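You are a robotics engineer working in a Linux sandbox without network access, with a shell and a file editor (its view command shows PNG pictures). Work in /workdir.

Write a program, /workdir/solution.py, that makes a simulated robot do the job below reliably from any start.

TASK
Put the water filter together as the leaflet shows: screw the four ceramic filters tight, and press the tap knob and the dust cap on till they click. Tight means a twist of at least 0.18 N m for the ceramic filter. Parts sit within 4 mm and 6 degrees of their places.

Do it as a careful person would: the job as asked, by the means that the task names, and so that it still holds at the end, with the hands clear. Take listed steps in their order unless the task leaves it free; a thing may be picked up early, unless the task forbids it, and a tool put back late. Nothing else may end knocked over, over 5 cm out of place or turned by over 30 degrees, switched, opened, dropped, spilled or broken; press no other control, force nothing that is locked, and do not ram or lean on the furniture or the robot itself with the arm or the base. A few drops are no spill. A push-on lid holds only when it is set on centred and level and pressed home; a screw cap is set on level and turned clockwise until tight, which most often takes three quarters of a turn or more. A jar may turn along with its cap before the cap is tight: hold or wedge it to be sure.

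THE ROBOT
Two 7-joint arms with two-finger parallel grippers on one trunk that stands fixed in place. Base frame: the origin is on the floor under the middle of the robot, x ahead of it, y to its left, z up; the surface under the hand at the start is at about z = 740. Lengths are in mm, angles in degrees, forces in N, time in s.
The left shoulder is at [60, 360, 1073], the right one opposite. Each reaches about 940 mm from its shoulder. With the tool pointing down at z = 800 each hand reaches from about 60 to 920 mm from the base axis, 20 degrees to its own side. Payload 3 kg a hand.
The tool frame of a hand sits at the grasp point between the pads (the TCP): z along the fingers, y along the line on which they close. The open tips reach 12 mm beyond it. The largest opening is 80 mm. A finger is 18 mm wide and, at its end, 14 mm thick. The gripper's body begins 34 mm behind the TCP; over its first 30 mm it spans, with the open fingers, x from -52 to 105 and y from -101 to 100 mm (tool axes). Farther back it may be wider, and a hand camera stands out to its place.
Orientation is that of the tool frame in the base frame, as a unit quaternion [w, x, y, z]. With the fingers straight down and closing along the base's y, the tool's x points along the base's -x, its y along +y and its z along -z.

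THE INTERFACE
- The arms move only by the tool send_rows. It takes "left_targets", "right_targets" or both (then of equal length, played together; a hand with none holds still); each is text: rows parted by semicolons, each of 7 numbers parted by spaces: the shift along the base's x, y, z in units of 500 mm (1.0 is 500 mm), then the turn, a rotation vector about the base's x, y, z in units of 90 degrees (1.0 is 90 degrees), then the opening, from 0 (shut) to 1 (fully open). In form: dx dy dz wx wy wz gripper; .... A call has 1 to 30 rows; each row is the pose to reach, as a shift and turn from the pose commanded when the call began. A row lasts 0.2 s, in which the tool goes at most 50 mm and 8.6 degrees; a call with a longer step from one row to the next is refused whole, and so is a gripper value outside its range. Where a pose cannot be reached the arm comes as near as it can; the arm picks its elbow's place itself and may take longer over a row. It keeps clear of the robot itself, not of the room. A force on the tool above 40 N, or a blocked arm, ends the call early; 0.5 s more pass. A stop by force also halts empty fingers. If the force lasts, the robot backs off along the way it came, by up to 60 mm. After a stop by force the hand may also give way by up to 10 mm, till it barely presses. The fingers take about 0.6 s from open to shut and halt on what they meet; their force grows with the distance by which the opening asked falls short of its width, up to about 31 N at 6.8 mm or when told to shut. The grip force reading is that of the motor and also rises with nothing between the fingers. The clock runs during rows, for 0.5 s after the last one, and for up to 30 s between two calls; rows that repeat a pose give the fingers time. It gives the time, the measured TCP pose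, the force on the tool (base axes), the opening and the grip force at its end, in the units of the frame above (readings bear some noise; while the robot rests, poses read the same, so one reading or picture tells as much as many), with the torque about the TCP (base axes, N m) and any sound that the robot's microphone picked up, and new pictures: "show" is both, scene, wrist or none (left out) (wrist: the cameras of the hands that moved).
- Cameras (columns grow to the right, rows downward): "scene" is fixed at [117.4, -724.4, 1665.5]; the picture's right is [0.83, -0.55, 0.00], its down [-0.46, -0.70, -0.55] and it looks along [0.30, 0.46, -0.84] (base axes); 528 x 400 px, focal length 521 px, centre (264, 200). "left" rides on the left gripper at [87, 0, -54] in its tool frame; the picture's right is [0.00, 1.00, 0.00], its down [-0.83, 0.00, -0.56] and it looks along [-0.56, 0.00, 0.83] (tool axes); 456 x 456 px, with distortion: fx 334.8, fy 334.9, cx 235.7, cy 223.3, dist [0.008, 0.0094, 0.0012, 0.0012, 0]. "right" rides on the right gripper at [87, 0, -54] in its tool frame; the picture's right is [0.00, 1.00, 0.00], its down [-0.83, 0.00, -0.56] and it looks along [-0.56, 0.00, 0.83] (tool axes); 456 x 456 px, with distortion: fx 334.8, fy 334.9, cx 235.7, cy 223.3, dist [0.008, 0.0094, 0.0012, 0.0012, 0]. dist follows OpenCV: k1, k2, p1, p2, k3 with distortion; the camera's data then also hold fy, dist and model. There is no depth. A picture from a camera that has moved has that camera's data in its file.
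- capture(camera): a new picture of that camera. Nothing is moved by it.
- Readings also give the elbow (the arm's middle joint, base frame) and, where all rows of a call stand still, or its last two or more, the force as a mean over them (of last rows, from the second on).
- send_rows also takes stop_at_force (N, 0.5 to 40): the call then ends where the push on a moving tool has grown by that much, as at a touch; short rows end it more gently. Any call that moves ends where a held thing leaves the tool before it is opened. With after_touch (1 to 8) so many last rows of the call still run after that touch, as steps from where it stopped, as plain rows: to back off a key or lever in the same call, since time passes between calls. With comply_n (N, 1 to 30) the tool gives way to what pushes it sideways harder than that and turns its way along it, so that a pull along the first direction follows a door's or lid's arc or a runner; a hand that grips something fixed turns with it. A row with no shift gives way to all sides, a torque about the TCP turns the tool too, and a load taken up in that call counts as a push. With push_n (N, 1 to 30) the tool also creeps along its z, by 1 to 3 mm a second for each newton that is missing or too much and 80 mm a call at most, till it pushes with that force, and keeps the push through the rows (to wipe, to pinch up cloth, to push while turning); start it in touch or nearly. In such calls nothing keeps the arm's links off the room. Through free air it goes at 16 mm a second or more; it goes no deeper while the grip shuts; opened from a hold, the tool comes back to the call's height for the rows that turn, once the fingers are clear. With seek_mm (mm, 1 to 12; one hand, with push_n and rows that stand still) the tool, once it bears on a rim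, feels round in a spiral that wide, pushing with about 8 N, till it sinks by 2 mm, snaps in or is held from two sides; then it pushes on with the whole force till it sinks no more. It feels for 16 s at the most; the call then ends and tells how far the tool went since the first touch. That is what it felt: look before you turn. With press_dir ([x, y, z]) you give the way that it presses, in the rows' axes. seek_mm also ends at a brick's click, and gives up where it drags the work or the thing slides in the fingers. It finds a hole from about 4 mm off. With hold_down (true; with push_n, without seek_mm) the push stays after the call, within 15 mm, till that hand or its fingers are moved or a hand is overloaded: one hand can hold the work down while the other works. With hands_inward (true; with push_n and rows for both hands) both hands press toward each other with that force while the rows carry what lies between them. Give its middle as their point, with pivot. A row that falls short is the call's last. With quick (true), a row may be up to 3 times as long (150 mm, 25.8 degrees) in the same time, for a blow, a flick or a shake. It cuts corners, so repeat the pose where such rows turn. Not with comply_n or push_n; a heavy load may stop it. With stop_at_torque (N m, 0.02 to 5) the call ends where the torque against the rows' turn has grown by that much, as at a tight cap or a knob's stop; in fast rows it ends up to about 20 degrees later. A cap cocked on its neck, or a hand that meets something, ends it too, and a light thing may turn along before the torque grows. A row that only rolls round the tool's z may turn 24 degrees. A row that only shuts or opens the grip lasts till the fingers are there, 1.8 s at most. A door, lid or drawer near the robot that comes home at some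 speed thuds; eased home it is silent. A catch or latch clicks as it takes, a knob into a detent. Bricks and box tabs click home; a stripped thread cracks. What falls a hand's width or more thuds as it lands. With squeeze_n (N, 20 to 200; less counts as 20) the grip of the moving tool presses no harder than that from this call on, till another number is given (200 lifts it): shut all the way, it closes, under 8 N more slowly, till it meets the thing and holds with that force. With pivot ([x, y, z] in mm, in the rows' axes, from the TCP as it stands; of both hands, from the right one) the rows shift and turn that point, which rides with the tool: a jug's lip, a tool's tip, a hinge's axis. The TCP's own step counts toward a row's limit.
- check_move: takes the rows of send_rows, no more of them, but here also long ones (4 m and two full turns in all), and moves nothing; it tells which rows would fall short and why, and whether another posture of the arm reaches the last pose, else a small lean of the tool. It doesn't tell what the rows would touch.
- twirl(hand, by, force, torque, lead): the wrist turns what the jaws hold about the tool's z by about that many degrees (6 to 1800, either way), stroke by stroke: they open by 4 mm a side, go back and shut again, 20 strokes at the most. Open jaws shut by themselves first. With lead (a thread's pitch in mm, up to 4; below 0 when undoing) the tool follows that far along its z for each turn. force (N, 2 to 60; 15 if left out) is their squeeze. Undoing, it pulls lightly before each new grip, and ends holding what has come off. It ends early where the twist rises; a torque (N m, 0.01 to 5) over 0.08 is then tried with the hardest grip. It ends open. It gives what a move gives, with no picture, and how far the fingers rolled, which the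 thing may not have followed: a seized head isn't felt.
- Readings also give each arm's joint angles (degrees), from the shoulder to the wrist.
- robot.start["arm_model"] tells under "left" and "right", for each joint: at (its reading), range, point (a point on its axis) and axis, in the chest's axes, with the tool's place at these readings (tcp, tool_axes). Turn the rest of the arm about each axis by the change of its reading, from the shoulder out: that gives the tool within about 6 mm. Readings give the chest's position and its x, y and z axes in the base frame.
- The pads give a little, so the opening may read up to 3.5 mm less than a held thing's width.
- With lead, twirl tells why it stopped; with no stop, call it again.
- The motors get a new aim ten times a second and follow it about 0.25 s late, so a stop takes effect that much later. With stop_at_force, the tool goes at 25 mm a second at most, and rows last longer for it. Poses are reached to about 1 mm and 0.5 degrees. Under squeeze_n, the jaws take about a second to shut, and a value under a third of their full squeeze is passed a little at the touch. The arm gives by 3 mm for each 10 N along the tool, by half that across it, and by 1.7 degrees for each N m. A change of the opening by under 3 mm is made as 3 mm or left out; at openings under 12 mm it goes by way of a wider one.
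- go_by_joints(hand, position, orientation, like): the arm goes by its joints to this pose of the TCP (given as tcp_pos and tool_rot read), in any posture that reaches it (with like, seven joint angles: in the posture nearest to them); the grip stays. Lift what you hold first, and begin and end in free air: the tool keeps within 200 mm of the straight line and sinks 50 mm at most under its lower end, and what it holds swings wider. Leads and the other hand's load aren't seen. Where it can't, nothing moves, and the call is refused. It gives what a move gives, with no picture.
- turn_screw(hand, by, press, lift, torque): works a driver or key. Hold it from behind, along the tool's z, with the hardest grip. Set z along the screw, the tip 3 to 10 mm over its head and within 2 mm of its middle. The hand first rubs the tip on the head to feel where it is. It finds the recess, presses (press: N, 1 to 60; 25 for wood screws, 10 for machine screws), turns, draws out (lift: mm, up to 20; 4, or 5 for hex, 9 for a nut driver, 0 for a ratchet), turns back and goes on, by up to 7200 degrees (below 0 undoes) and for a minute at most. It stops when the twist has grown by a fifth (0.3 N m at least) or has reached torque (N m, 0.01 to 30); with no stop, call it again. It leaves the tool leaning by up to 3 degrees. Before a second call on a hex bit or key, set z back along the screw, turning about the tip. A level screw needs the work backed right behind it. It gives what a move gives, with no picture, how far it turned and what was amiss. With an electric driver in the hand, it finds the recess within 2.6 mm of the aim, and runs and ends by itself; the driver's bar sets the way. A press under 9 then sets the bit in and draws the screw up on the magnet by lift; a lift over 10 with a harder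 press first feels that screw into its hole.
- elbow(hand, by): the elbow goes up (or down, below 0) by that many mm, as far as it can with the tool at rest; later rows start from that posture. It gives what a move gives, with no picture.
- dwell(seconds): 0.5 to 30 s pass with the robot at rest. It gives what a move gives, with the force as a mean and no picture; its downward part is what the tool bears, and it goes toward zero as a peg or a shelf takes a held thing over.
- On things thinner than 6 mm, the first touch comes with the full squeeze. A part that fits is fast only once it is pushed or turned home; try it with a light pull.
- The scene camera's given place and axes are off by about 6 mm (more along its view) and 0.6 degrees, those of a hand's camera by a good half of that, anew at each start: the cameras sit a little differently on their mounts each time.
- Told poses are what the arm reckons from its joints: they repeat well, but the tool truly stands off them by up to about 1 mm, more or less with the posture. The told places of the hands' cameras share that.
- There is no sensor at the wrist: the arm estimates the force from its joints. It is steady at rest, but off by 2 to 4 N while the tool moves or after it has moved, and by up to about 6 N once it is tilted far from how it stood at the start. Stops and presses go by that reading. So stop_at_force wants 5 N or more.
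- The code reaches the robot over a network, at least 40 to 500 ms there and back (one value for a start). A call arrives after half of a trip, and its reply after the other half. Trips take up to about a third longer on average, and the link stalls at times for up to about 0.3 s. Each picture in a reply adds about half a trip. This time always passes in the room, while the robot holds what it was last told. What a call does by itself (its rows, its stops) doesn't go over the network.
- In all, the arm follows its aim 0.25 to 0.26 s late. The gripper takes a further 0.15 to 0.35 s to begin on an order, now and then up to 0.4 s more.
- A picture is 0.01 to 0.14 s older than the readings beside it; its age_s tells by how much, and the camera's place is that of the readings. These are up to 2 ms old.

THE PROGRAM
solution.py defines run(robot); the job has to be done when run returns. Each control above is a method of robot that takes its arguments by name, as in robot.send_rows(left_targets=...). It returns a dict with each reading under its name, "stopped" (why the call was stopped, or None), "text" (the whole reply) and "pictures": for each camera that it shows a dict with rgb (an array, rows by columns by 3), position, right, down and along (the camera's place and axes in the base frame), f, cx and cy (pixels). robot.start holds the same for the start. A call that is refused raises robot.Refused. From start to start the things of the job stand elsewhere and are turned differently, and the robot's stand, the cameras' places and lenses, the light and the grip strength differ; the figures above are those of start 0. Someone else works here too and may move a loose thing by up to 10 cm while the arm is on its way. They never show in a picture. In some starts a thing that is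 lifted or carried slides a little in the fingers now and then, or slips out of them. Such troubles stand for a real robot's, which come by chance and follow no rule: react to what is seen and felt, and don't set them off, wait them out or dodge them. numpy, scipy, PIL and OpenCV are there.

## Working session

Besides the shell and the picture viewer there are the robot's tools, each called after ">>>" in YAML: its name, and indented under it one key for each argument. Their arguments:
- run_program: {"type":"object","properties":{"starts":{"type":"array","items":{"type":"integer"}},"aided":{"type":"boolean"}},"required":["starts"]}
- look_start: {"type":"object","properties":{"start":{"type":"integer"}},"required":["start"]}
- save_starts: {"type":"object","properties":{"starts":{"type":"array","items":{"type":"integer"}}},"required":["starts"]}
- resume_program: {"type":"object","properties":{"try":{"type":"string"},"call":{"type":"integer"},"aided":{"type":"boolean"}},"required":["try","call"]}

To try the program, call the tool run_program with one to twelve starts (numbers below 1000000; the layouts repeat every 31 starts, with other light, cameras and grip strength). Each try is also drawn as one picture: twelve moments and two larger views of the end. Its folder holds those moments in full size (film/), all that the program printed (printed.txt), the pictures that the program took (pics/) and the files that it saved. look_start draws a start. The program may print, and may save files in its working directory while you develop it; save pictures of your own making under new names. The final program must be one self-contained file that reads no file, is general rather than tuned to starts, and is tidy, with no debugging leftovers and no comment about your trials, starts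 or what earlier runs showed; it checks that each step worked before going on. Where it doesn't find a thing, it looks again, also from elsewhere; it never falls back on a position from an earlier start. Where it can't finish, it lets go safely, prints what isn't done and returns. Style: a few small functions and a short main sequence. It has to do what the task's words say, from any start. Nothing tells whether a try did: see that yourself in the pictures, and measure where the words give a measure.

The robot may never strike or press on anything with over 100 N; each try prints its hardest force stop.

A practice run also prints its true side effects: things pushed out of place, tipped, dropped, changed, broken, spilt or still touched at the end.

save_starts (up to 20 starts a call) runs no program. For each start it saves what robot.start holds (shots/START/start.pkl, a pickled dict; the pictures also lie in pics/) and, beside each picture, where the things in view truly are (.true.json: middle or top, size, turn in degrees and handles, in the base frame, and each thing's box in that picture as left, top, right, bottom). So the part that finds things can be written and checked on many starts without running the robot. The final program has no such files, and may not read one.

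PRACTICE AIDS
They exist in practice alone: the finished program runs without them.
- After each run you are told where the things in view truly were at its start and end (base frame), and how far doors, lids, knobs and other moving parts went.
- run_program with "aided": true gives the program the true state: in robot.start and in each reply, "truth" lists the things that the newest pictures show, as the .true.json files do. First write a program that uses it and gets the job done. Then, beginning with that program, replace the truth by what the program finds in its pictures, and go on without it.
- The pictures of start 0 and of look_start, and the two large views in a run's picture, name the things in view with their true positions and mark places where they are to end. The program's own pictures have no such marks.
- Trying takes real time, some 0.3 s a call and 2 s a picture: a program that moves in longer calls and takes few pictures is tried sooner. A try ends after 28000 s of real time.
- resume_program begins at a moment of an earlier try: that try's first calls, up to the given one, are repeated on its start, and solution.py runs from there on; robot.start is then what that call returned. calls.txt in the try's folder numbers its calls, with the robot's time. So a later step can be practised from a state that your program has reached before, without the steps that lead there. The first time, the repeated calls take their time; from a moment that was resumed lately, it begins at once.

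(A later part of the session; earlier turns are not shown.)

```bash
cd /workdir; cat src/a_head.py src/b_parts.py src/c_vision.py
```

```text
"""Assembles the water filter in the order of its leaflet. Lengths are in mm, poses are 4x4 matrices."""
import collections
import contextlib
import itertools
import re
from functools import cached_property

import cv2
import numpy as np
from scipy import ndimage
from scipy.spatial.transform import Rotation

TABLE, MAT = 740.0, 749.0
X, Y, Z = np.eye(3)


class Trouble(Exception):
    """A step did not work out."""


class Refusal(Trouble):
    """The robot would not make a move."""


# ---------------------------------------------------------------- poses

def unit(v):
    return v / (np.linalg.norm(v, axis=-1, keepdims=True) + 1e-12)


def turn(axis, degrees):
    return Rotation.from_rotvec(np.multiply(axis, degrees), degrees=True).as_matrix()


def pose(position=(0, 0, 0), rotation=np.eye(3)):
    T = np.eye(4)
    T[:3, :3], T[:3, 3] = rotation, position
    return T


def inverse(T):
    return pose(-T[:3, :3].T @ T[:3, 3], T[:3, :3].T)


def carry(T, points):
    return np.asarray(points, float) @ T[:3, :3].T + T[:3, 3]


def moved(T, shift, degrees=(0, 0, 0)):
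    """T shifted along the base's axes and turned about its own origin."""
    return pose(T[:3, 3] + shift, turn(degrees, 1) @ T[:3, :3])


def difference(A, B):
    """The shift and the turn (a rotation vector in degrees) that lead from A to B."""
    return np.r_[B[:3, 3] - A[:3, 3], Rotation.from_matrix(B[:3, :3] @ A[:3, :3].T).as_rotvec(degrees=True)]


def angle(u, v):
    return np.degrees(np.arctan2(np.linalg.norm(np.cross(u, v)), np.dot(u, v)))


def aligning(u, v):
    """The shortest rotation that takes direction u to direction v."""
    return turn(unit(np.cross(u, v) + 1e-9 * X), angle(u, v))


def heading(v):
    return np.degrees(np.arctan2(v[1], v[0]))


# ---------------------------------------------------------------- the parts

# Middle and reach of each colour in log(red / green), log(blue / green) and brightness.
COLOURS = {"pale": (0.01, -0.07, 200, 0.13, 0.16, 155), "black": (-0.02, -0.03, 20, 0.17, 0.17, 50),
           "red": (0.9, -0.2, 80, 0.55, 0.4, 200), "blue": (-0.5, 0.35, 80, 0.42, 0.23, 200),
           "yellow": (0.12, -0.95, 80, 0.25, 0.5, 200), "brown": (0.15, -0.28, 70, 0.13, 0.17, 100),
           "tint": (-0.26, 0.05, 110, 0.19, 0.12, 200), "green": (-0.25, -0.18, 80, 0.16, 0.13, 200)}


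class Shape:
    """Solids of revolution with parallel axes. A solid is (x, y, profile); a profile runs
    anticlockwise through corners (radius, height, colour of the face that follows)."""

    def __init__(self, *solids, clear=False):
        self.clear, self.fields, self.colours = clear, [], []
        faces, rings = [], []
        for x, y, profile in solids:
            corners = np.array([corner[:2] for corner in profile], float)
            normals = unit(np.roll(corners, -1, 0) - corners)[:, ::-1] * [1, -1]
            for i, (r, h, colour) in enumerate(profile):
                r1, h1 = corners[(i + 1) % len(corners)]
                if r or r1:
                    faces.append([x, y, r, h, r1, h1, *normals[i]])
                    self.colours.append(list(COLOURS).index(colour) if colour else -1)
                if r:
                    rings.append([x, y, r, h, *normals[i], *normals[i - 1]])
            inside = np.zeros((400, 220), np.uint8)
            cv2.fillPoly(inside, [np.round(corners + [0, 120]).astype(np.int32)], 1)
            field = ndimage.distance_transform_edt(1 - inside) - ndimage.distance_transform_edt(inside) + inside
            self.fields.append((x, y, field))
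        self.faces, self.rings = np.array(faces), np.array(rings)
        self.radius, self.height = self.rings[:, 2].max(), self.rings[:, 3].max()
        self.skin, self.normals, face = self.on_faces(max(4, self.radius / 8))
        self.telling = list(set(self.colours) - {-1, 0}) or [0]
        self.colours = np.array(self.colours)[face]

    @staticmethod
    def around(rows, angles):
        """Points and normals for rows of (x, y, radius, height, normal's radial and axial part)."""
        x, y, r, h, radial, axial = rows.T
        c, s = np.cos(angles), np.sin(angles)
        return np.c_[x + r * c, y + r * s, h], np.c_[radial * c, radial * s, axial]

    @staticmethod
    def spread(counts):
        """For so many samples on each item: the item's index and the sample's place in 0..1."""
        index = np.repeat(np.arange(len(counts)), counts)
        return index, (np.arange(len(index)) - (np.cumsum(counts) - counts)[index] + 0.5) / counts[index]

    def along_faces(self, step):
        f = self.faces
        index, part = self.spread(np.maximum(np.linalg.norm(f[:, 4:6] - f[:, 2:4], axis=1) // step, 1).astype(int))
        f = f[index]
        return np.c_[f[:, :2], f[:, 2:4] + part[:, None] * (f[:, 4:6] - f[:, 2:4]), f[:, 6:]], index

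    def on_faces(self, step):
        """Points all over the surface, with their normals and the faces that they lie on."""
        rows, face = self.along_faces(step)
        index, part = self.spread(np.maximum(6.3 * rows[:, 2] // step, 3).astype(int))
        return *self.around(rows[index], 2 * np.pi * part), face[index]

    def outline(self, eye, step):
        """Points, tangents, normals and weights of the rims and of the silhouette as seen from eye."""
        index, part = self.spread(np.maximum(6.3 * self.rings[:, 2] // step, 8).astype(int))
        rims, after = self.around(self.rings[index, :6], 2 * np.pi * part)
        before = self.around(self.rings[index][:, [0, 1, 2, 3, 6, 7]], 2 * np.pi * part)[1]
        crease = (before * (eye - rims)).sum(1) * (after * (eye - rims)).sum(1) > 0
        rim_tangents = np.c_[-np.sin(2 * np.pi * part), np.cos(2 * np.pi * part), 0 * part]
        rows = self.along_faces(step)[0]
        rows = rows[rows[:, 4] > 0.05]
        away = eye[:2] - rows[:, :2]
        cosine = (rows[:, 2] - rows[:, 5] * (eye[2] - rows[:, 3]) / rows[:, 4]) / (np.linalg.norm(away, axis=1) + 1e-6)
        rows, away, cosine = (a[np.abs(cosine) < 1] for a in (rows, away, cosine))
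        angles = (np.arctan2(away[:, 1], away[:, 0]) + np.outer([-1, 1], np.arccos(cosine))).ravel()
        sides, side_normals = self.around(np.tile(rows, (2, 1)), angles)
        side_tangents = np.cross(side_normals, np.c_[-np.sin(angles), np.cos(angles), 0 * angles])
        return (np.r_[rims, sides], np.r_[rim_tangents, side_tangents], np.r_[unit(before + after), side_normals],
                np.r_[np.where(crease, 0.4 - 0.4 * (before * after).sum(1), 1), np.ones(len(sides))])

    def hides(self, points, eye):
        """Whether the shape lies between each point and the eye."""
        hidden = np.zeros(len(points), bool)
        rays = eye - points
        middle = [0, 0, self.height / 2] - points
        near = np.linalg.norm(np.cross(unit(rays), middle), axis=1) < 1.2 * np.hypot(self.radius, self.height / 2)
        if self.clear or not near.any():
            return hidden
        x, y, r0, h0, r1, h1 = self.faces[:, :6].T
        ox, oy, oh = points[near, :1] - x, points[near, 1:2] - y, points[near, 2:] - h0
        dx, dy, dh = rays[near, :1], rays[near, 1:2], rays[near, 2:] + 1e-9
        flat = h0 == h1
        rise, spread = np.where(flat, 1, h1 - h0), np.where(flat, r1 - r0, 1)
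        r, dr = r0 + oh * (r1 - r0) / rise, dh * (r1 - r0) / rise
        a, b, c = dx * dx + dy * dy - dr * dr + 1e-9, ox * dx + oy * dy - r * dr, ox * ox + oy * oy - r * r
        root = b * b - a * c
        t = np.where(flat, -oh / dh, (np.array([-1, 1])[:, None, None] * np.sqrt(np.abs(root)) - b) / a)
        part = np.where(flat, (np.hypot(ox + t * dx, oy + t * dy) - r0) / spread, (oh + t * dh) / rise)
        hidden[near] = ((flat | (root > 0)) & (part >= 0) & (part <= 1) & (t > 0) & (t < 1)).any((0, 2))
        return hidden

    def lowest(self, rotation):
        """The height of the lowest point when the shape is turned so about its origin."""
        return (self.rings[:, [0, 1, 3]] @ rotation[2] - self.rings[:, 2] * np.hypot(*rotation[2, :2])).min()

    def distance(self, points):
        found = np.inf
        for x, y, field in self.fields:
            row = np.clip(points[..., 2] + 120.5, 0, 399).astype(int)
            column = np.minimum(np.hypot(points[..., 0] - x, points[..., 1] - y) + 0.5, 219).astype(int)
            found = np.minimum(found, field[row, column])
        return found


def solid(colour, *corners, at=(0, 0)):
    """A solid of one colour; a corner that names a colour changes it from there on."""
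    profile = []
    for r, h, *name in corners:
        colour = name[0] if name else colour
        profile.append((r, h, colour))
    return *at, profile


def cartridge(colour, nub):
    return Shape(solid(colour, (0, 0), (19.9, 0), (19.9, 55), (15, 59), (9, 59, nub), (9, 79), (8, 80), (0, 80)))


STUDS = [(30, 30), (-30, 30), (-30, -30), (30, -30)]
TAP, SOCKETS = (98, 0), {"black": (0, -32), "beige": (0, 32)}
SOCKET = (21.3, 50), (26.3, 50), (26.3, 70), (22.3, 70)
SHAPES = {
    "tank": Shape(solid("blue", (0, 0), (75, 0), (75, 44, None), (75, 140), (71.7, 140), (71.7, 50, "pale"), (0, 50)),
                  solid("pale", (0, 56), (13, 56), (13, 84), (9.5, 84), (8, 60), (0, 60), at=TAP),
                  solid("black", *SOCKET, at=SOCKETS["black"]), solid("brown", *SOCKET, at=SOCKETS["beige"])),
    "knob": Shape(solid("pale", (0, 0), (6.3, 0), (7.2, 3), (7.2, 20, "red"), (12.8, 20), (12.8, 32), (11, 34), (0, 34))),
    "black": cartridge("black", "black"),
    "beige": cartridge("brown", "brown"),
    "plate": Shape(solid("blue", (0, 0), (71, 0), (71, 7), (79.2, 7), (79.2, 22.6), (76, 22.6), (76, 11), (6.9, 11),
                         (6.9, 41), (0, 41)),
                   *[solid("pale", (0, 11), (5, 11), (5, 31), (4, 32), (0, 32), at=stud) for stud in STUDS]),
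    "washer": Shape(solid("red", (6.7, 0), (14.9, 0), (14.9, 8), (6.7, 8))),
    "filter": Shape(solid("pale", (0, 16), (5.5, 16), (7.3, 0), (18.9, 0), (18.9, 11.5), (18.4, 56.5), (14, 62.5),
                          (12.8, 62.5), (12.8, 78.3), (11.1, 80), (0, 80))),
    "clear": Shape(solid("tint", (71.8, 0), (74.9, 0), (74.9, 98), (71.8, 98)), clear=True),
    "lid": Shape(solid("blue", (23.2, 0), (71, 0), (71, 7), (78, 7), (78, 11), (27, 11), (27, 27), (23.2, 27))),
    "cup": Shape(solid("pale", (0, 0), (20.3, 0), (21, 14), (27, 14), (27, 27), (19.3, 27), (17.4, 4), (0, 4))),
    "plug": Shape(solid("yellow", (0, 0), (16.5, 0), (16.5, 33), (14.5, 35), (0, 35))),
    "cap": Shape(solid("black", (0, 14), (18, 14), (18, 0), (27, 0), (27, 17), (24, 20), (0, 20))),
}


class Part:
    def __init__(self, kind, T):
        self.kind, self.shape, self.T = kind, SHAPES[kind], T

    @property
    def axis(self):
        return self.T[:3, 2]

    @property
    def middle(self):
        return carry(self.T, [0, 0, self.shape.height / 2])

    def hides(self, points, eye):
        back = inverse(self.T)
        return self.shape.hides(carry(back, points), carry(back, eye))

    def distance(self, points):
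        return self.shape.distance(carry(inverse(self.T), points))


class Block:
    """A box with the given half sizes about the origin of T."""

    def __init__(self, T, half):
        self.T, self.half = T, np.array(half)

    def hides(self, points, eye):
        points, eye = carry(inverse(self.T), points), carry(inverse(self.T), eye)
        crossings = (np.array([-self.half, self.half])[:, None] - points) / (eye - points + 1e-9)
        return np.maximum(crossings.min(0).max(1), 0) < np.minimum(crossings.max(0).min(1), 1)

    def distance(self, points):
        beyond = np.abs(carry(inverse(self.T), points)) - self.half
        return np.linalg.norm(np.maximum(beyond, 0), axis=-1) + np.minimum(beyond.max(-1), 0)

# ---------------------------------------------------------------- seeing

def box_corners(xs, ys, zs):
    return np.array(list(itertools.product(xs, ys, zs)), float)


def camera_pose(picture):
    axes = np.transpose([picture["right"], picture["down"], picture["along"]])
    return pose(picture["position"], Rotation.from_matrix(axes).as_matrix())


def some(count, *arrays):
    """At most so many rows of the arrays, evenly picked."""
    picked = np.unique(np.linspace(0, len(arrays[0]) - 1, min(count, len(arrays[0]))).astype(int))
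    return [array[picked] for array in arrays]


class Camera:
    """A hand's camera: the error of its mount, and the gains that give the bright table its usual colour."""

    def __init__(self, picture):
        pixels = picture["rgb"].reshape(-1, 3).astype(float)
        bright = pixels[pixels.sum(1) >= np.percentile(pixels.sum(1), 75)]
        self.mount, self.gains = pose(), np.float32([167, 165, 152] / np.median(bright, axis=0))


class View:
    """A picture from a hand's camera, freed of distortion and colour cast."""

    def __init__(self, picture, camera, tool, opening):
        self.camera, self.told = camera, camera_pose(picture)
        self.focal = np.array([picture["f"], picture.get("fy", picture["f"])])
        self.centre = np.array([picture["cx"], picture["cy"]])
        lens = np.array([[self.focal[0], 0, self.centre[0]], [0, self.focal[1], self.centre[1]], [0, 0, 1]])
        self.size = picture["rgb"].shape[1::-1]
        maps = cv2.initUndistortRectifyMap(lens, np.array(picture.get("dist", [0] * 5), float), None, lens, self.size, cv2.CV_32F)
        sharp = cv2.remap(picture["rgb"] * camera.gains, *maps, cv2.INTER_CUBIC, borderMode=cv2.BORDER_REPLICATE)
        self.image = cv2.GaussianBlur(np.maximum(sharp, 0), (0, 0), 0.6)
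        self.free = np.zeros(self.size[::-1], np.uint8)
        self.free[4:-4, 4:-4] = 1
        for side in (-1, 1):
            tip = box_corners((-11, 11), side * (opening / 2 + np.array([-1.5, 16])), (-11, 14))
            root = box_corners((-12, 12), side * (opening / 2 + np.array([5, 29])), (-40, -22))
            corners = self.project(carry(tool, np.r_[tip, root]))
            cv2.fillConvexPoly(self.free, cv2.convexHull(corners.round().astype(np.int32)), 0)

    @property
    def axes(self):
        return self.told[:3, :3] @ self.camera.mount[:3, :3]

    @property
    def eye(self):
        return carry(self.told, self.camera.mount[:3, 3])

    @cached_property
    def colours(self):
        """For each colour, how well each pixel matches it."""
        smooth = cv2.GaussianBlur(self.image, (0, 0), 1.2)
        red, green, blue = np.moveaxis(np.log(smooth + 8), 2, 0)
        values = np.dstack([red - green, blue - green, smooth.mean(2)])
        return np.float16([1 / (1 + (((values - c[:3]) / c[3:]) ** 2).sum(2) ** 4) for c in np.float32(list(COLOURS.values()))])

    @cached_property
    def nearby_edges(self):
        """For each of eight directions, whether an edge across it lies near each pixel."""
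        smooth = cv2.GaussianBlur(self.image, (0, 0), 0.9)
        down, right = np.gradient(smooth, axis=(0, 1))
        slopes = np.array([np.linalg.norm(np.cos(a) * right + np.sin(a) * down, axis=2) for a in np.arange(8) * np.pi / 8])
        strength = np.clip(slopes / (smooth.mean(2) + 40) / 0.05 - 0.3, 0, 1) * (slopes / (slopes.max(0) + 1e-6)) ** 6
        near = np.array([cv2.blur(cv2.dilate(np.float32(layer), np.ones((3, 3))), (3, 3)) for layer in strength])
        return np.float16(np.maximum(near - 0.5 * np.roll(near, 4, 0), 0))

    def hints(self, shape, points):
        """Whether a telling colour of the shape and an edge are seen within its radius of each point."""
        reach = shape.radius * self.focal[0] / np.linalg.norm(points - self.eye, axis=1) + 3
        marks = self.colours[shape.telling].max(0) > 0.6, self.nearby_edges.max(0) > 0.5
        return np.all([cv2.distanceTransform(np.uint8(~mark), cv2.DIST_L2, 3)[self.cells(points)] < reach for mark in marks], axis=0)

    def project(self, points):
        local = (points - self.eye) @ self.axes
        return local[..., :2] / np.maximum(local[..., 2:], 1) * self.focal + self.centre

    def rays(self, pixels):
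        return unit(np.c_[(pixels - self.centre) / self.focal, np.ones(len(pixels))]) @ self.axes.T

    def cells(self, points):
        """The rows and columns at which the points are seen."""
        column, row = np.moveaxis(np.clip(self.project(points) + 0.5, 0, np.subtract(self.size, 1)).astype(int), -1, 0)
        return row, column

    def sees(self, points, things):
        seen = self.free[self.cells(points)] > 0
        for thing in things:
            seen[seen] = ~thing.hides(points[seen], self.eye)
        return seen

    def outline(self, part, step):
        """The part's outline, as far as it does not hide it itself: points, the directions across it
        in the picture, and weights."""
        eye = carry(inverse(part.T), self.eye)
        points, tangents, normals, weights = part.shape.outline(eye, step)
        seen = ~part.shape.hides(points + 0.15 * normals, eye)
        points, ahead = carry(part.T, (points + 0.02 * normals)[seen]), carry(part.T, (points + 0.02 * normals + 0.1 * tangents)[seen])
        return points, unit(self.project(ahead) - self.project(points))[:, ::-1] * [1, -1], weights[seen]

    def skin(self, part, count):
        """Points of the part's surface that face the camera, and their colours' numbers."""
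        shape, eye = part.shape, carry(inverse(part.T), self.eye)
        facing = ((unit(eye - shape.skin) * shape.normals).sum(1) > 0.4) & (shape.colours >= 0)
        points, colours = some(3 * count, (shape.skin + 0.3 * shape.normals)[facing], shape.colours[facing])
        seen = ~shape.hides(points, eye)
        return some(count, carry(part.T, points[seen]), colours[seen])

    def edges(self, part, others, window):
        """For the part's visible outline: its points, their directions across it in the picture, the
        offsets to the nearest clear edge along these, the points' weights and those edges' strength."""
        step = np.clip(np.linalg.norm(part.middle - self.eye) / 100, 1.2, 4) * (1.5 if part.shape.radius > 50 else 1)
        points, across, weights = self.outline(part, step)
        seen = self.sees(points + unit(self.eye - points), others)
        points, across, weights = points[seen], across[seen], weights[seen]
        if not len(points):
            return points, across, *np.zeros((3, 0))
        pixels, along = self.project(points), across[:, ::-1] * [1, -1]
        offsets = np.arange(-window - 1, window + 1.1, 0.5)
        lines = [np.float32(pixels[:, None] + side * along[:, None] + offsets[:, None] * across[:, None]) for side in (-1.3, 0, 1.3)]
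        profile = sum(cv2.remap(self.image, line, None, cv2.INTER_CUBIC) for line in lines) / 3
        slope = np.linalg.norm(profile[:, 2:] - profile[:, :-2], axis=2)
        left, middle, right = slope[:, :-2], slope[:, 1:-1], slope[:, 2:]
        contrast = middle / (profile[:, 2:-2].mean(2) + 40)
        strength = np.clip(contrast / 0.08 - 0.25, 0, 1) * (middle >= np.maximum(left, right))
        merit = (strength + np.minimum(contrast, 0.4) * (strength > 0)) * np.exp(-(offsets[2:-2] / window) ** 2)
        best = np.arange(len(points)), merit.argmax(1)
        fraction = 0.25 * (left[best] - right[best]) / np.minimum(left[best] - 2 * middle[best] + right[best], -1e-6)
        return points, across, offsets[2:-2][best[1]] + np.clip(fraction, -0.5, 0.5), weights, strength[best]


def fit(part, frame, slack, views, others, windows, guess=np.zeros(6), calibrate=False):
    """Moves the part, first by the guess, then till its outline lies on the pictures' edges. slack tells how far it
    is expected to shift along and turn about the frame's axes. With calibrate, the camera's mount is fitted too."""
    start, camera = inverse(frame) @ part.T, views[0].camera
    slack, state = np.r_[slack, 3, 3, 8, 0.4, 0.4, 0.4], np.r_[guess, difference(pose(), camera.mount) * calibrate]
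    part.T = frame @ moved(pose(), state[:3], state[3:6]) @ start
    for window in windows:
        rows, offsets, weights = [], [], []
        for view in views:
            points, across, offset, weight, strength = view.edges(part, others, window)
            local, pull = (points - view.eye) @ view.axes, across * view.focal
            pull = np.c_[pull, -(pull * local[:, :2]).sum(1) / local[:, 2]] / local[:, 2:]
            lever, in_frame = carry(inverse(frame), points) - state[:3], pull @ view.axes.T @ frame[:3, :3]
            rows.append(np.c_[in_frame, np.radians(np.cross(lever, in_frame)),
                              -pull * calibrate, -np.radians(np.cross(local, pull)) * calibrate])
            offsets.append(offset)
            weights.append(weight * strength)
        J, offset, weight = np.concatenate(rows), np.concatenate(offsets), np.concatenate(weights)
        change = np.zeros(12)
        for width in (1, 0.6, 0.4, 0.3, 0.3):
            trust = 0.6 * weight / max(1, window / 3) ** 2 / (1 + ((J @ change - offset) / (width * window)) ** 2) ** 2
            change = np.linalg.solve(J.T * trust @ J + np.diag(slack ** -2.0), J.T @ (trust * offset) - state / slack ** 2)
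        state += change
        part.T = frame @ moved(pose(), state[:3], state[3:6]) @ start
        if calibrate:
            camera.mount = moved(pose(), state[6:9], state[9:])


def agreement(part, views, others=()):
    """The share of the part's visible outline that lies on edges, and of its visible surface that has its colours."""
    sums = np.array([0, 8, 0, 3.0])
    for view in views:
        offset, weight, strength = view.edges(part, others, 1.5)[2:]
        points, colours = view.skin(part, 60)
        match = view.colours[colours, *view.cells(points)][view.sees(points, others)]
        sums += (weight * strength * np.exp(-offset ** 2)).sum(), weight.sum(), match.sum(), len(match)
    return sums[0] / sums[1], sums[2] / sums[3]


def grade(part, views, others=()):
    edges, colours = agreement(part, views, others)
    return edges * min(1, colours / 0.7)


def refine(part, views, others, frame, likely, slack, wide, tries=8):
    """Fits the part near its likely pose, and more widely round its present one in case that fits clearly
    better. Gives the grade."""
    start, results, chance = part.T, [], np.random.default_rng(0)
    for attempt in range(2 + tries):
        part.T, room = (likely, slack) if attempt < 2 else (start, wide)
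        guess = chance.normal(size=6) * room * (0.7 if attempt > 3 else 0)
        fit(part, frame, room, views, others, ((3, 2, 1.5, 1.5), (8, 5, 3, 2, 1.5))[attempt % 2], guess)
        results.append((grade(part, views, others) - 0.06 * (attempt > 1), part.T))
        best, part.T = max(results, key=lambda result: result[0])
        if attempt and (best > 0.75 or best < 0.08 and attempt > 2):
            break
    return best


def rough_grades(part, shifts, views, seen):
    """A quick grade for the part moved by each of the shifts; seen tells for each view which of them it shows."""
    edge, outline, match, skin = np.zeros((4, len(shifts)))
    for view, shown in zip(views, seen):
        shown = shown & (edge * match >= 0.13 * outline * skin - 8)
        if not shown.any():
            continue
        points, across, weights = some(48, *view.outline(part, max(5, part.shape.radius / 4)))
        directions = np.round(np.arctan2(across[:, 1], across[:, 0]) * 8 / np.pi).astype(int) % 8
        cells = view.cells(points + shifts[shown, None])
        weights = weights * view.free[cells]
        edge[shown] += (view.nearby_edges[directions, *cells] * weights).sum(1)
        outline[shown] += weights.sum(1)
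        points, colours = view.skin(part, 14)
        cells = view.cells(points + shifts[shown, None])
        match[shown] += (view.colours[colours, *cells] * view.free[cells]).sum(1)
        skin[shown] += view.free[cells].sum(1)
    return edge / (outline + 20) * match / (skin + 6)


def calibrate(tank, views):
    """Finds the mount error of a camera from its views of the tank, starting from several guesses."""
    camera, start, results = views[0].camera, tank.T, []
    for depth, down in itertools.product((-10, -5, 0, 5, 10), (-2.5, 2.5)):
        camera.mount, tank.T = pose([0, down, depth]), start
        for windows, free in (((12, 8, 5), False), ((5, 4, 3, 2, 2, 1.5), True)):
            fit(tank, tank.T, [5, 5, 0.3, 0.1, 0.1, 5], views, (), windows, calibrate=free)
        results.append((agreement(tank, views)[0], camera.mount, tank.T))
    score, camera.mount, tank.T = max(results, key=lambda result: result[0])
    return score
```

```bash
cd /workdir; cat src/d_arm.py src/e_scene.py
```

```text
# ---------------------------------------------------------------- the arms

def spheres(radius, xs, ys, zs):
    return [(x, y, z, radius) for x in xs for y in ys for z in zs]


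DOWN = np.diag([-1.0, 1.0, -1.0])
FINGER = np.array(spheres(3, (-6, 0, 6), (3, 7, 11), (9, 3, -3, -8)) + [(0, 12, -15, 9), (0, 17, -23, 9), (0, 17, -30, 10)])
PALM = np.array(spheres(10, (-9, 9), np.linspace(-91, 91, 15), (-44,)) + spheres(22, (0,), np.linspace(-80, 80, 9), (-62, -85))
                + spheres(11, (-41,), (-7, 7), (-51, -62, -73)) + spheres(46, (0,), (0,), (-145, -185, -225))
                + [(90, 0, -61, 23), (65, 0, -73, 10), (45, 0, -83, 10), (0, -65, -122, 28), (0, 80, -112, 20)])


def hand_spheres(opening):
    finger = FINGER + [0, opening / 2, 0, 0]
    return np.r_[finger, finger * [1, -1, 1, 1], PALM]


def placed(poses, balls):
    """The spheres (x, y, z, radius), carried by each of the poses."""
    centres = balls[:, :3] @ poses[:, :3, :3].transpose(0, 2, 1) + poses[:, None, :3, 3]
    return np.dstack([centres, np.broadcast_to(balls[:, 3], centres.shape[:2])])


class Linkage:
    """Kinematics of one arm, for many postures (joint angles in degrees) at once."""
    REST, EASY = np.array([10, 5, 0, 115, 0, 60, -45]), np.array([90, 70, 60, 70, 90, 80, 200])

    def __init__(self, start, side):
        model, chest = start["arm_model"][side], pose(start["chest position"], np.transpose(start["chest axes"]))
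        self.zero, (self.low, self.high) = np.array(model["at"]), np.transpose(model["range"])
        self.points, self.axes = carry(chest, model["point"]), unit(model["axis"] @ chest[:3, :3].T)
        self.tool = chest @ pose(model["tcp"], Rotation.from_matrix(np.transpose(model["tool_axes"])).as_matrix())

    def forward(self, q):
        T, points, axes = np.tile(np.eye(4), (len(q), 1, 1)), [], []
        for point, axis, change in zip(self.points, self.axes, (q - self.zero).T):
            points.append(T[:, :3, :3] @ point + T[:, :3, 3])
            axes.append(T[:, :3, :3] @ axis)
            T[:, :3, :3] = T[:, :3, :3] @ turn(np.outer(change, axis), 1)
            T[:, :3, 3] = points[-1] - T[:, :3, :3] @ point
        return T @ self.tool, np.stack(points, 1), np.stack(axes, 1)

    def overrun(self, q):
        """How far, in tens of degrees, each joint is into the last stretch before a limit."""
        return (np.maximum(q - self.high + 25, 0) + np.minimum(q - self.low - 25, 0)) / 10

    def strain(self, q):
        straight, flipped = np.maximum(60 - q[:, 3], 0) / 15, np.maximum(np.abs(q[:, 4]) - 80, 0) / 15
        return (((q - self.REST) / self.EASY) ** 2 + self.overrun(q) ** 2).sum(1) + straight ** 2 + flipped ** 2

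    def solve(self, goals, q, relax=0, steps=14):
        """Postures near q that reach the goals, and whether they do. The first steps also relax the posture."""
        for step in range(relax + steps):
            T, points, axes = self.forward(q)
            spin = Rotation.from_matrix(goals[:, :3, :3] @ T[:, :3, :3].transpose(0, 2, 1)).as_rotvec()
            error = np.c_[(goals[:, :3, 3] - T[:, :3, 3]) / 300, spin][:, :, None]
            J = np.dstack([np.cross(axes, T[:, None, :3, 3] - points) / 300, axes]).transpose(0, 2, 1)
            pull = -0.04 * (step < relax) * (100 * (q - self.REST) / self.EASY ** 2 + 2 * self.overrun(q))[:, :, None]
            share = J.transpose(0, 2, 1) / (1 + self.overrun(q) ** 4)[:, :, None]
            change = (pull + share @ np.linalg.solve(J @ share + 5e-4 * np.eye(6), error - J @ pull))[:, :, 0]
            change *= np.minimum(1, 0.5 / (np.abs(change).max(1, keepdims=True) + 1e-9))
            q = np.clip(q + np.degrees(change), self.low + 6, self.high - 6)
        return q, np.linalg.norm(error[:, :, 0], axis=1) < 3e-3

    def postures(self, goals):
        """For each goal, several postures that reach it, and their strain (infinite where none does)."""
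        seeds = np.array([[15, 15, j3, 115, j5, 50, j7] for j3, j5 in ((0, 0), (20, -80), (-20, 80)) for j7 in (-130, 40)])
        q, reached = self.solve(np.repeat(goals, len(seeds), 0), np.tile(seeds, (len(goals), 1)), relax=24, steps=8)
        return q.reshape(len(goals), -1, 7), np.where(reached, self.strain(q), np.inf).reshape(len(goals), -1)

    def spheres(self, q):
        """Spheres that cover the forearm and the wrist."""
        _, points, axes = self.forward(q)
        elbow, wrist, across = points[:, 3], points[:, 4], axes[:, 5]
        centres = [elbow + (wrist - elbow) * part for part in (0, 0.25, 0.5, 0.75)]
        centres += [wrist + across * 70, wrist - across * 25, wrist + across * 60 + (elbow - wrist) * 0.25]
        return np.dstack([np.stack(centres, 1), np.tile([80, 75, 65, 55, 58, 58, 55], (len(q), 1))])

# ---------------------------------------------------------------- the scene

COUNTS = {"plate": 1, "lid": 1, "clear": 1, "filter": 4, "black": 1, "beige": 1, "cap": 1, "cup": 1, "plug": 1, "knob": 1, "washer": 4}
FLOORS = {"tank": 50, "plate": 11, "lid": 11}
LEAFLET_WIDTH = 420


def gaps(balls, things):
    """The distance of each sphere (x, y, z, radius) from the nearest of the things."""
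    found = np.full(balls.shape[:-1], 99.0)
    for thing in things:
        found = np.minimum(found, thing.distance(balls[..., :3]) - balls[..., 3])
    return found


def grid(step, low=(180, -750), high=(950, 750)):
    return np.stack(np.meshgrid(*[np.arange(a, b, step) for a, b in zip(low, high)], indexing="ij"), -1).astype(float)


def find_mat(views):
    """The green mat, as a block."""
    places = np.insert(grid(3), 2, MAT, axis=2)
    green = sum(view.colours[-1][view.cells(places)] * view.free[view.cells(places)] for view in views)
    seen = sum(view.free[view.cells(places)] for view in views)
    labels, count = ndimage.label(ndimage.binary_opening(green > 0.45 * seen, iterations=2))
    large = np.bincount(labels.ravel())[labels] * (labels > 0) > 500
    if not large.any():
        raise Trouble("the mat was not found")
    middle, size, yaw = cv2.minAreaRect(np.float32(places[large, :2]))
    return Block(pose([*middle, TABLE], turn(Z, yaw)), [size[0] / 2 + 1, size[1] / 2 + 1, MAT - TABLE])


def feature_points(views):
    """Points in space where features that match between two views meet."""
    sift, matcher, found = cv2.SIFT_create(contrastThreshold=0.02), cv2.BFMatcher(), []
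    features = [sift.detectAndCompute(np.uint8(view.image.mean(2).clip(0, 255)), view.free) for view in views]
    for (a, (keys_a, marks_a)), (b, (keys_b, marks_b)) in itertools.combinations(zip(views, features), 2):
        if min(len(keys_a), len(keys_b)) < 2:
            continue
        pairs = [(keys_a[best.queryIdx].pt, keys_b[best.trainIdx].pt)
                 for best, second in matcher.knnMatch(marks_a, marks_b, k=2) if best.distance < 0.8 * second.distance]
        pixels = np.reshape(pairs, (-1, 2, 2))
        ray_a, ray_b, base = a.rays(pixels[:, 0]), b.rays(pixels[:, 1]), b.eye - a.eye
        normal = np.cross(ray_a, ray_b)
        length = (np.cross(base, ray_b) * normal).sum(1) / ((normal ** 2).sum(1) + 1e-9)
        good = (np.abs(unit(normal) @ base) < 3) & (np.linalg.norm(normal, axis=1) > 0.15) & (length > 80) & (length < 900)
        found.extend(a.eye + (length[:, None] * ray_a)[good])
    return np.reshape(found, (-1, 3))


def find_leaflet(views, mat):
    """The leaflet's leaning board with the room behind it, as a list of at most one block."""
    points = feature_points(views)
    points = points[(points[:, 2] > MAT + 10) & (mat.distance(points * [1, 1, 0] + TABLE * Z) > 10)]
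    best, chance = points[:0], np.random.default_rng(0)
    for _ in range(1500 * (len(points) > 20)):
        a, b, c = points[chance.choice(len(points), 3, replace=False)]
        normal = unit(np.cross(b - a, c - a))
        near = np.abs((points - a) @ normal) < 4
        if 0.2 < abs(normal[2]) < 0.75 and near.sum() > len(best):
            best = points[near]
    if len(best) < 20:
        return []
    normal = np.linalg.svd(best - best.mean(0), full_matrices=False)[2][2]
    normal *= np.sign(normal[2])
    sideways = unit(np.cross(Z, normal))
    frame = pose(best.mean(0), np.c_[sideways, np.cross(normal, sideways), normal])
    across, foot = carry(inverse(frame), best)[:, 0], (TABLE - frame[2, 3]) / frame[2, 1]
    across = across[np.sort(np.abs(across[:, None] - across), axis=1)[:, 3] < 40]
    half = max(np.ptp(across) / 2 + 20, LEAFLET_WIDTH + 10 - np.ptp(across) / 2)
    return [Block(frame @ pose([(across.min() + across.max()) / 2, foot + 140, -98]), [half, 180, 100])]


def attitudes(kind):
    """The ways in which a part of this kind may rest."""
    upright = [turn(Z, yaw) for yaw in {"tank": range(0, 360, 20), "plate": range(0, 90, 15)}.get(kind, [0])]
    lying = [turn(Z, yaw) @ turn(Y, 90) for yaw in range(0, 360, 15)]
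    return upright + lying * (kind in ("knob", "black", "beige", "filter", "plug"))


def resting(kind, rotation, place):
    """The pose of a part that rests with its middle above that place."""
    shape = SHAPES[kind]
    return pose([*(place - rotation @ Z * shape.height / 2)[:2], place[2] - shape.lowest(rotation)], rotation)


class Scene:
    """What is known of the table: the mat, the leaflet, the stack that is built so far and the loose parts."""

    def __init__(self):
        self.mat, self.stack, self.loose = Block(pose([550, 0, TABLE]), [1, 1, 1]), [], []
        self.mishaps, self.flaws = 0, []
        self.fixtures = [Block(pose([600, 0, TABLE]), [400, 800, 200])]  # all the room that is not yet seen

    @property
    def ground(self):
        return [self.mat, Block(pose([600, 0, TABLE - 50]), [2000, 2000, 50])]

    def things(self, *without):
        return [thing for thing in self.fixtures + self.stack + self.loose if thing not in without]

    def floor(self, places):
        """The points under these places (x, y) on which something would come to rest."""
        points = np.insert(places, 2, MAT - 1, axis=1)
        points[:, 2] = np.where(self.mat.distance(points) < 0, MAT, TABLE)
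        for part in self.stack:
            if part.kind in FLOORS:
                points[np.linalg.norm(places - part.middle[:2], axis=1) < 72, 2] = part.T[2, 3] + FLOORS[part.kind]
        return points

    def guesses(self, kind, views, count):
        """The best rough matches for a part of this kind."""
        shape, found, best = SHAPES[kind], [], []
        places = self.floor(grid(4 if shape.radius < 50 else 6).reshape(-1, 2))
        places = places[np.all(np.abs(places - self.mat.T[:3, 3]) < np.abs(self.mat.T[:3, :3]) @ self.mat.half + (110, 260, 999), axis=1)]
        middles = places + Z * min(shape.radius, shape.height / 2)
        seen = np.array([view.sees(middles, self.things()) for view in views])
        likely = sum(shown * view.hints(shape, middles) for view, shown in zip(views, seen)) > 0.6 * seen.sum(0)
        places, seen = places[likely], seen[:, likely]
        tiles = np.unique(places // (160, 160, 40), axis=0, return_inverse=True)[1]
        for tile in np.unique(tiles):
            inside = tiles == tile
            middle = places[inside].mean(0)
            useful = np.argsort(-seen[:, inside].mean(1) * [1 + unit(view.eye - middle)[2] for view in views])[:4]
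            for rotation in attitudes(kind):
                grades = rough_grades(Part(kind, resting(kind, rotation, middle)), places[inside] - middle,
                                      [views[i] for i in useful], seen[useful][:, inside])
                found += [(grades[i], places[inside][i], rotation) for i in np.argsort(-grades)[:12] if grades[i] > 0.07]
        for _, place, rotation in sorted(found, key=lambda guess: -guess[0]):
            part = Part(kind, resting(kind, rotation, place))
            if len(best) < count and all(np.linalg.norm(part.middle - other.middle) > 25 or part.axis @ other.axis < 0 for other in best):
                best.append(part)
        return best

    def settle(self, part, views):
        """Fits a roughly known part to the views, most likely lying or standing flat. Gives its grade."""
        floor = self.floor(np.r_[[part.middle], part.middle + 1.2 * (carry(part.T, part.shape.skin) - part.middle)][:, :2])
        level = np.sign(part.axis[2]) * Z if abs(part.axis[2]) > 0.7 else unit(part.axis * [1, 1, 0])
        flat = resting(part.kind, aligning(part.axis, level) @ part.T[:3, :3], floor[0])
        uneven, slope = np.ptp(floor[:, 2]) > 0, 7 if max(part.shape.radius, part.shape.height) > 50 else 22
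        score = refine(part, views, self.things(part), pose(part.middle), flat, [4, 4, 0.4, 0.1, 0.1, 8],
                       [4, 4, 4, slope, slope, 8], 10 if uneven else 3)
        sunk = floor[:, 2].min() - part.T[2, 3] - part.shape.lowest(part.T[:3, :3])
        if -3 < sunk < 5:
            part.T = moved(part.T, sunk * Z)
        return score

    def showing(self, part, views):
        """The nearest of the views that show most of the part."""
        points = some(30, carry(part.T, part.shape.skin + 2 * part.shape.normals))[0]
        shown = [view for view in views if view.sees(points, self.things(part)).mean() > 0.6]
        return sorted(shown, key=lambda view: np.linalg.norm(view.eye - part.middle))[:4]

    def search(self, kind, views, count, hunches=()):
        """Up to so many parts of this kind that the views show and that are not yet known, the best first."""
        graded, found = [], []
        for part in self.guesses(kind, views, 2 * count + 3) + [part for part in hunches if part.kind == kind]:
            if near := self.showing(part, views):
                graded.append((self.settle(part, near), part))
        self.log = sorted(graded, key=lambda entry: -entry[0])
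        for score, part in sorted(graded, key=lambda entry: -entry[0]):
            skin = carry(part.T, part.shape.skin)
            if score > (0.2 if kind == "tank" else 0.33) and all((thing.distance(skin) < -2).mean() < 0.05 for thing in self.things() + found):
                found.append(part)
        return found[:count]

    def move_stack(self, part, T):
        """Moves the whole stack so that this part of it has the pose T."""
        change = T @ inverse(part.T)
        for member in self.stack:
            member.T = change @ member.T

    def find_tank(self, views):
        """Looks for the tank anywhere in the views; what is built on it goes with it."""
        known, self.stack = self.stack, []
        found = self.search("tank", views, 1)
        self.stack = known or found
        if not found:
            raise Trouble("the tank was not found")
        self.move_stack(self.stack[0], pose([*found[0].T[:2, 3], MAT], turn(Z, heading(found[0].T[:, 0]))))

    def update(self, views, hunches=()):
        """Forgets the loose parts that the views don't bear out, and looks in them for all that are missing."""
        if (near := self.showing(self.stack[0], views)) and grade(self.stack[0], near, self.things(self.stack[0])) < 0.15:
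            self.find_tank(views)
        for part in self.loose[:]:
            if (near := self.showing(part, views)) and self.settle(part, near) < 0.35:
                self.loose.remove(part)
        for kind, count in COUNTS.items():
            if missing := count - sum(part.kind == kind for part in self.stack + self.loose):
                self.loose += self.search(kind, views, missing, hunches)
```

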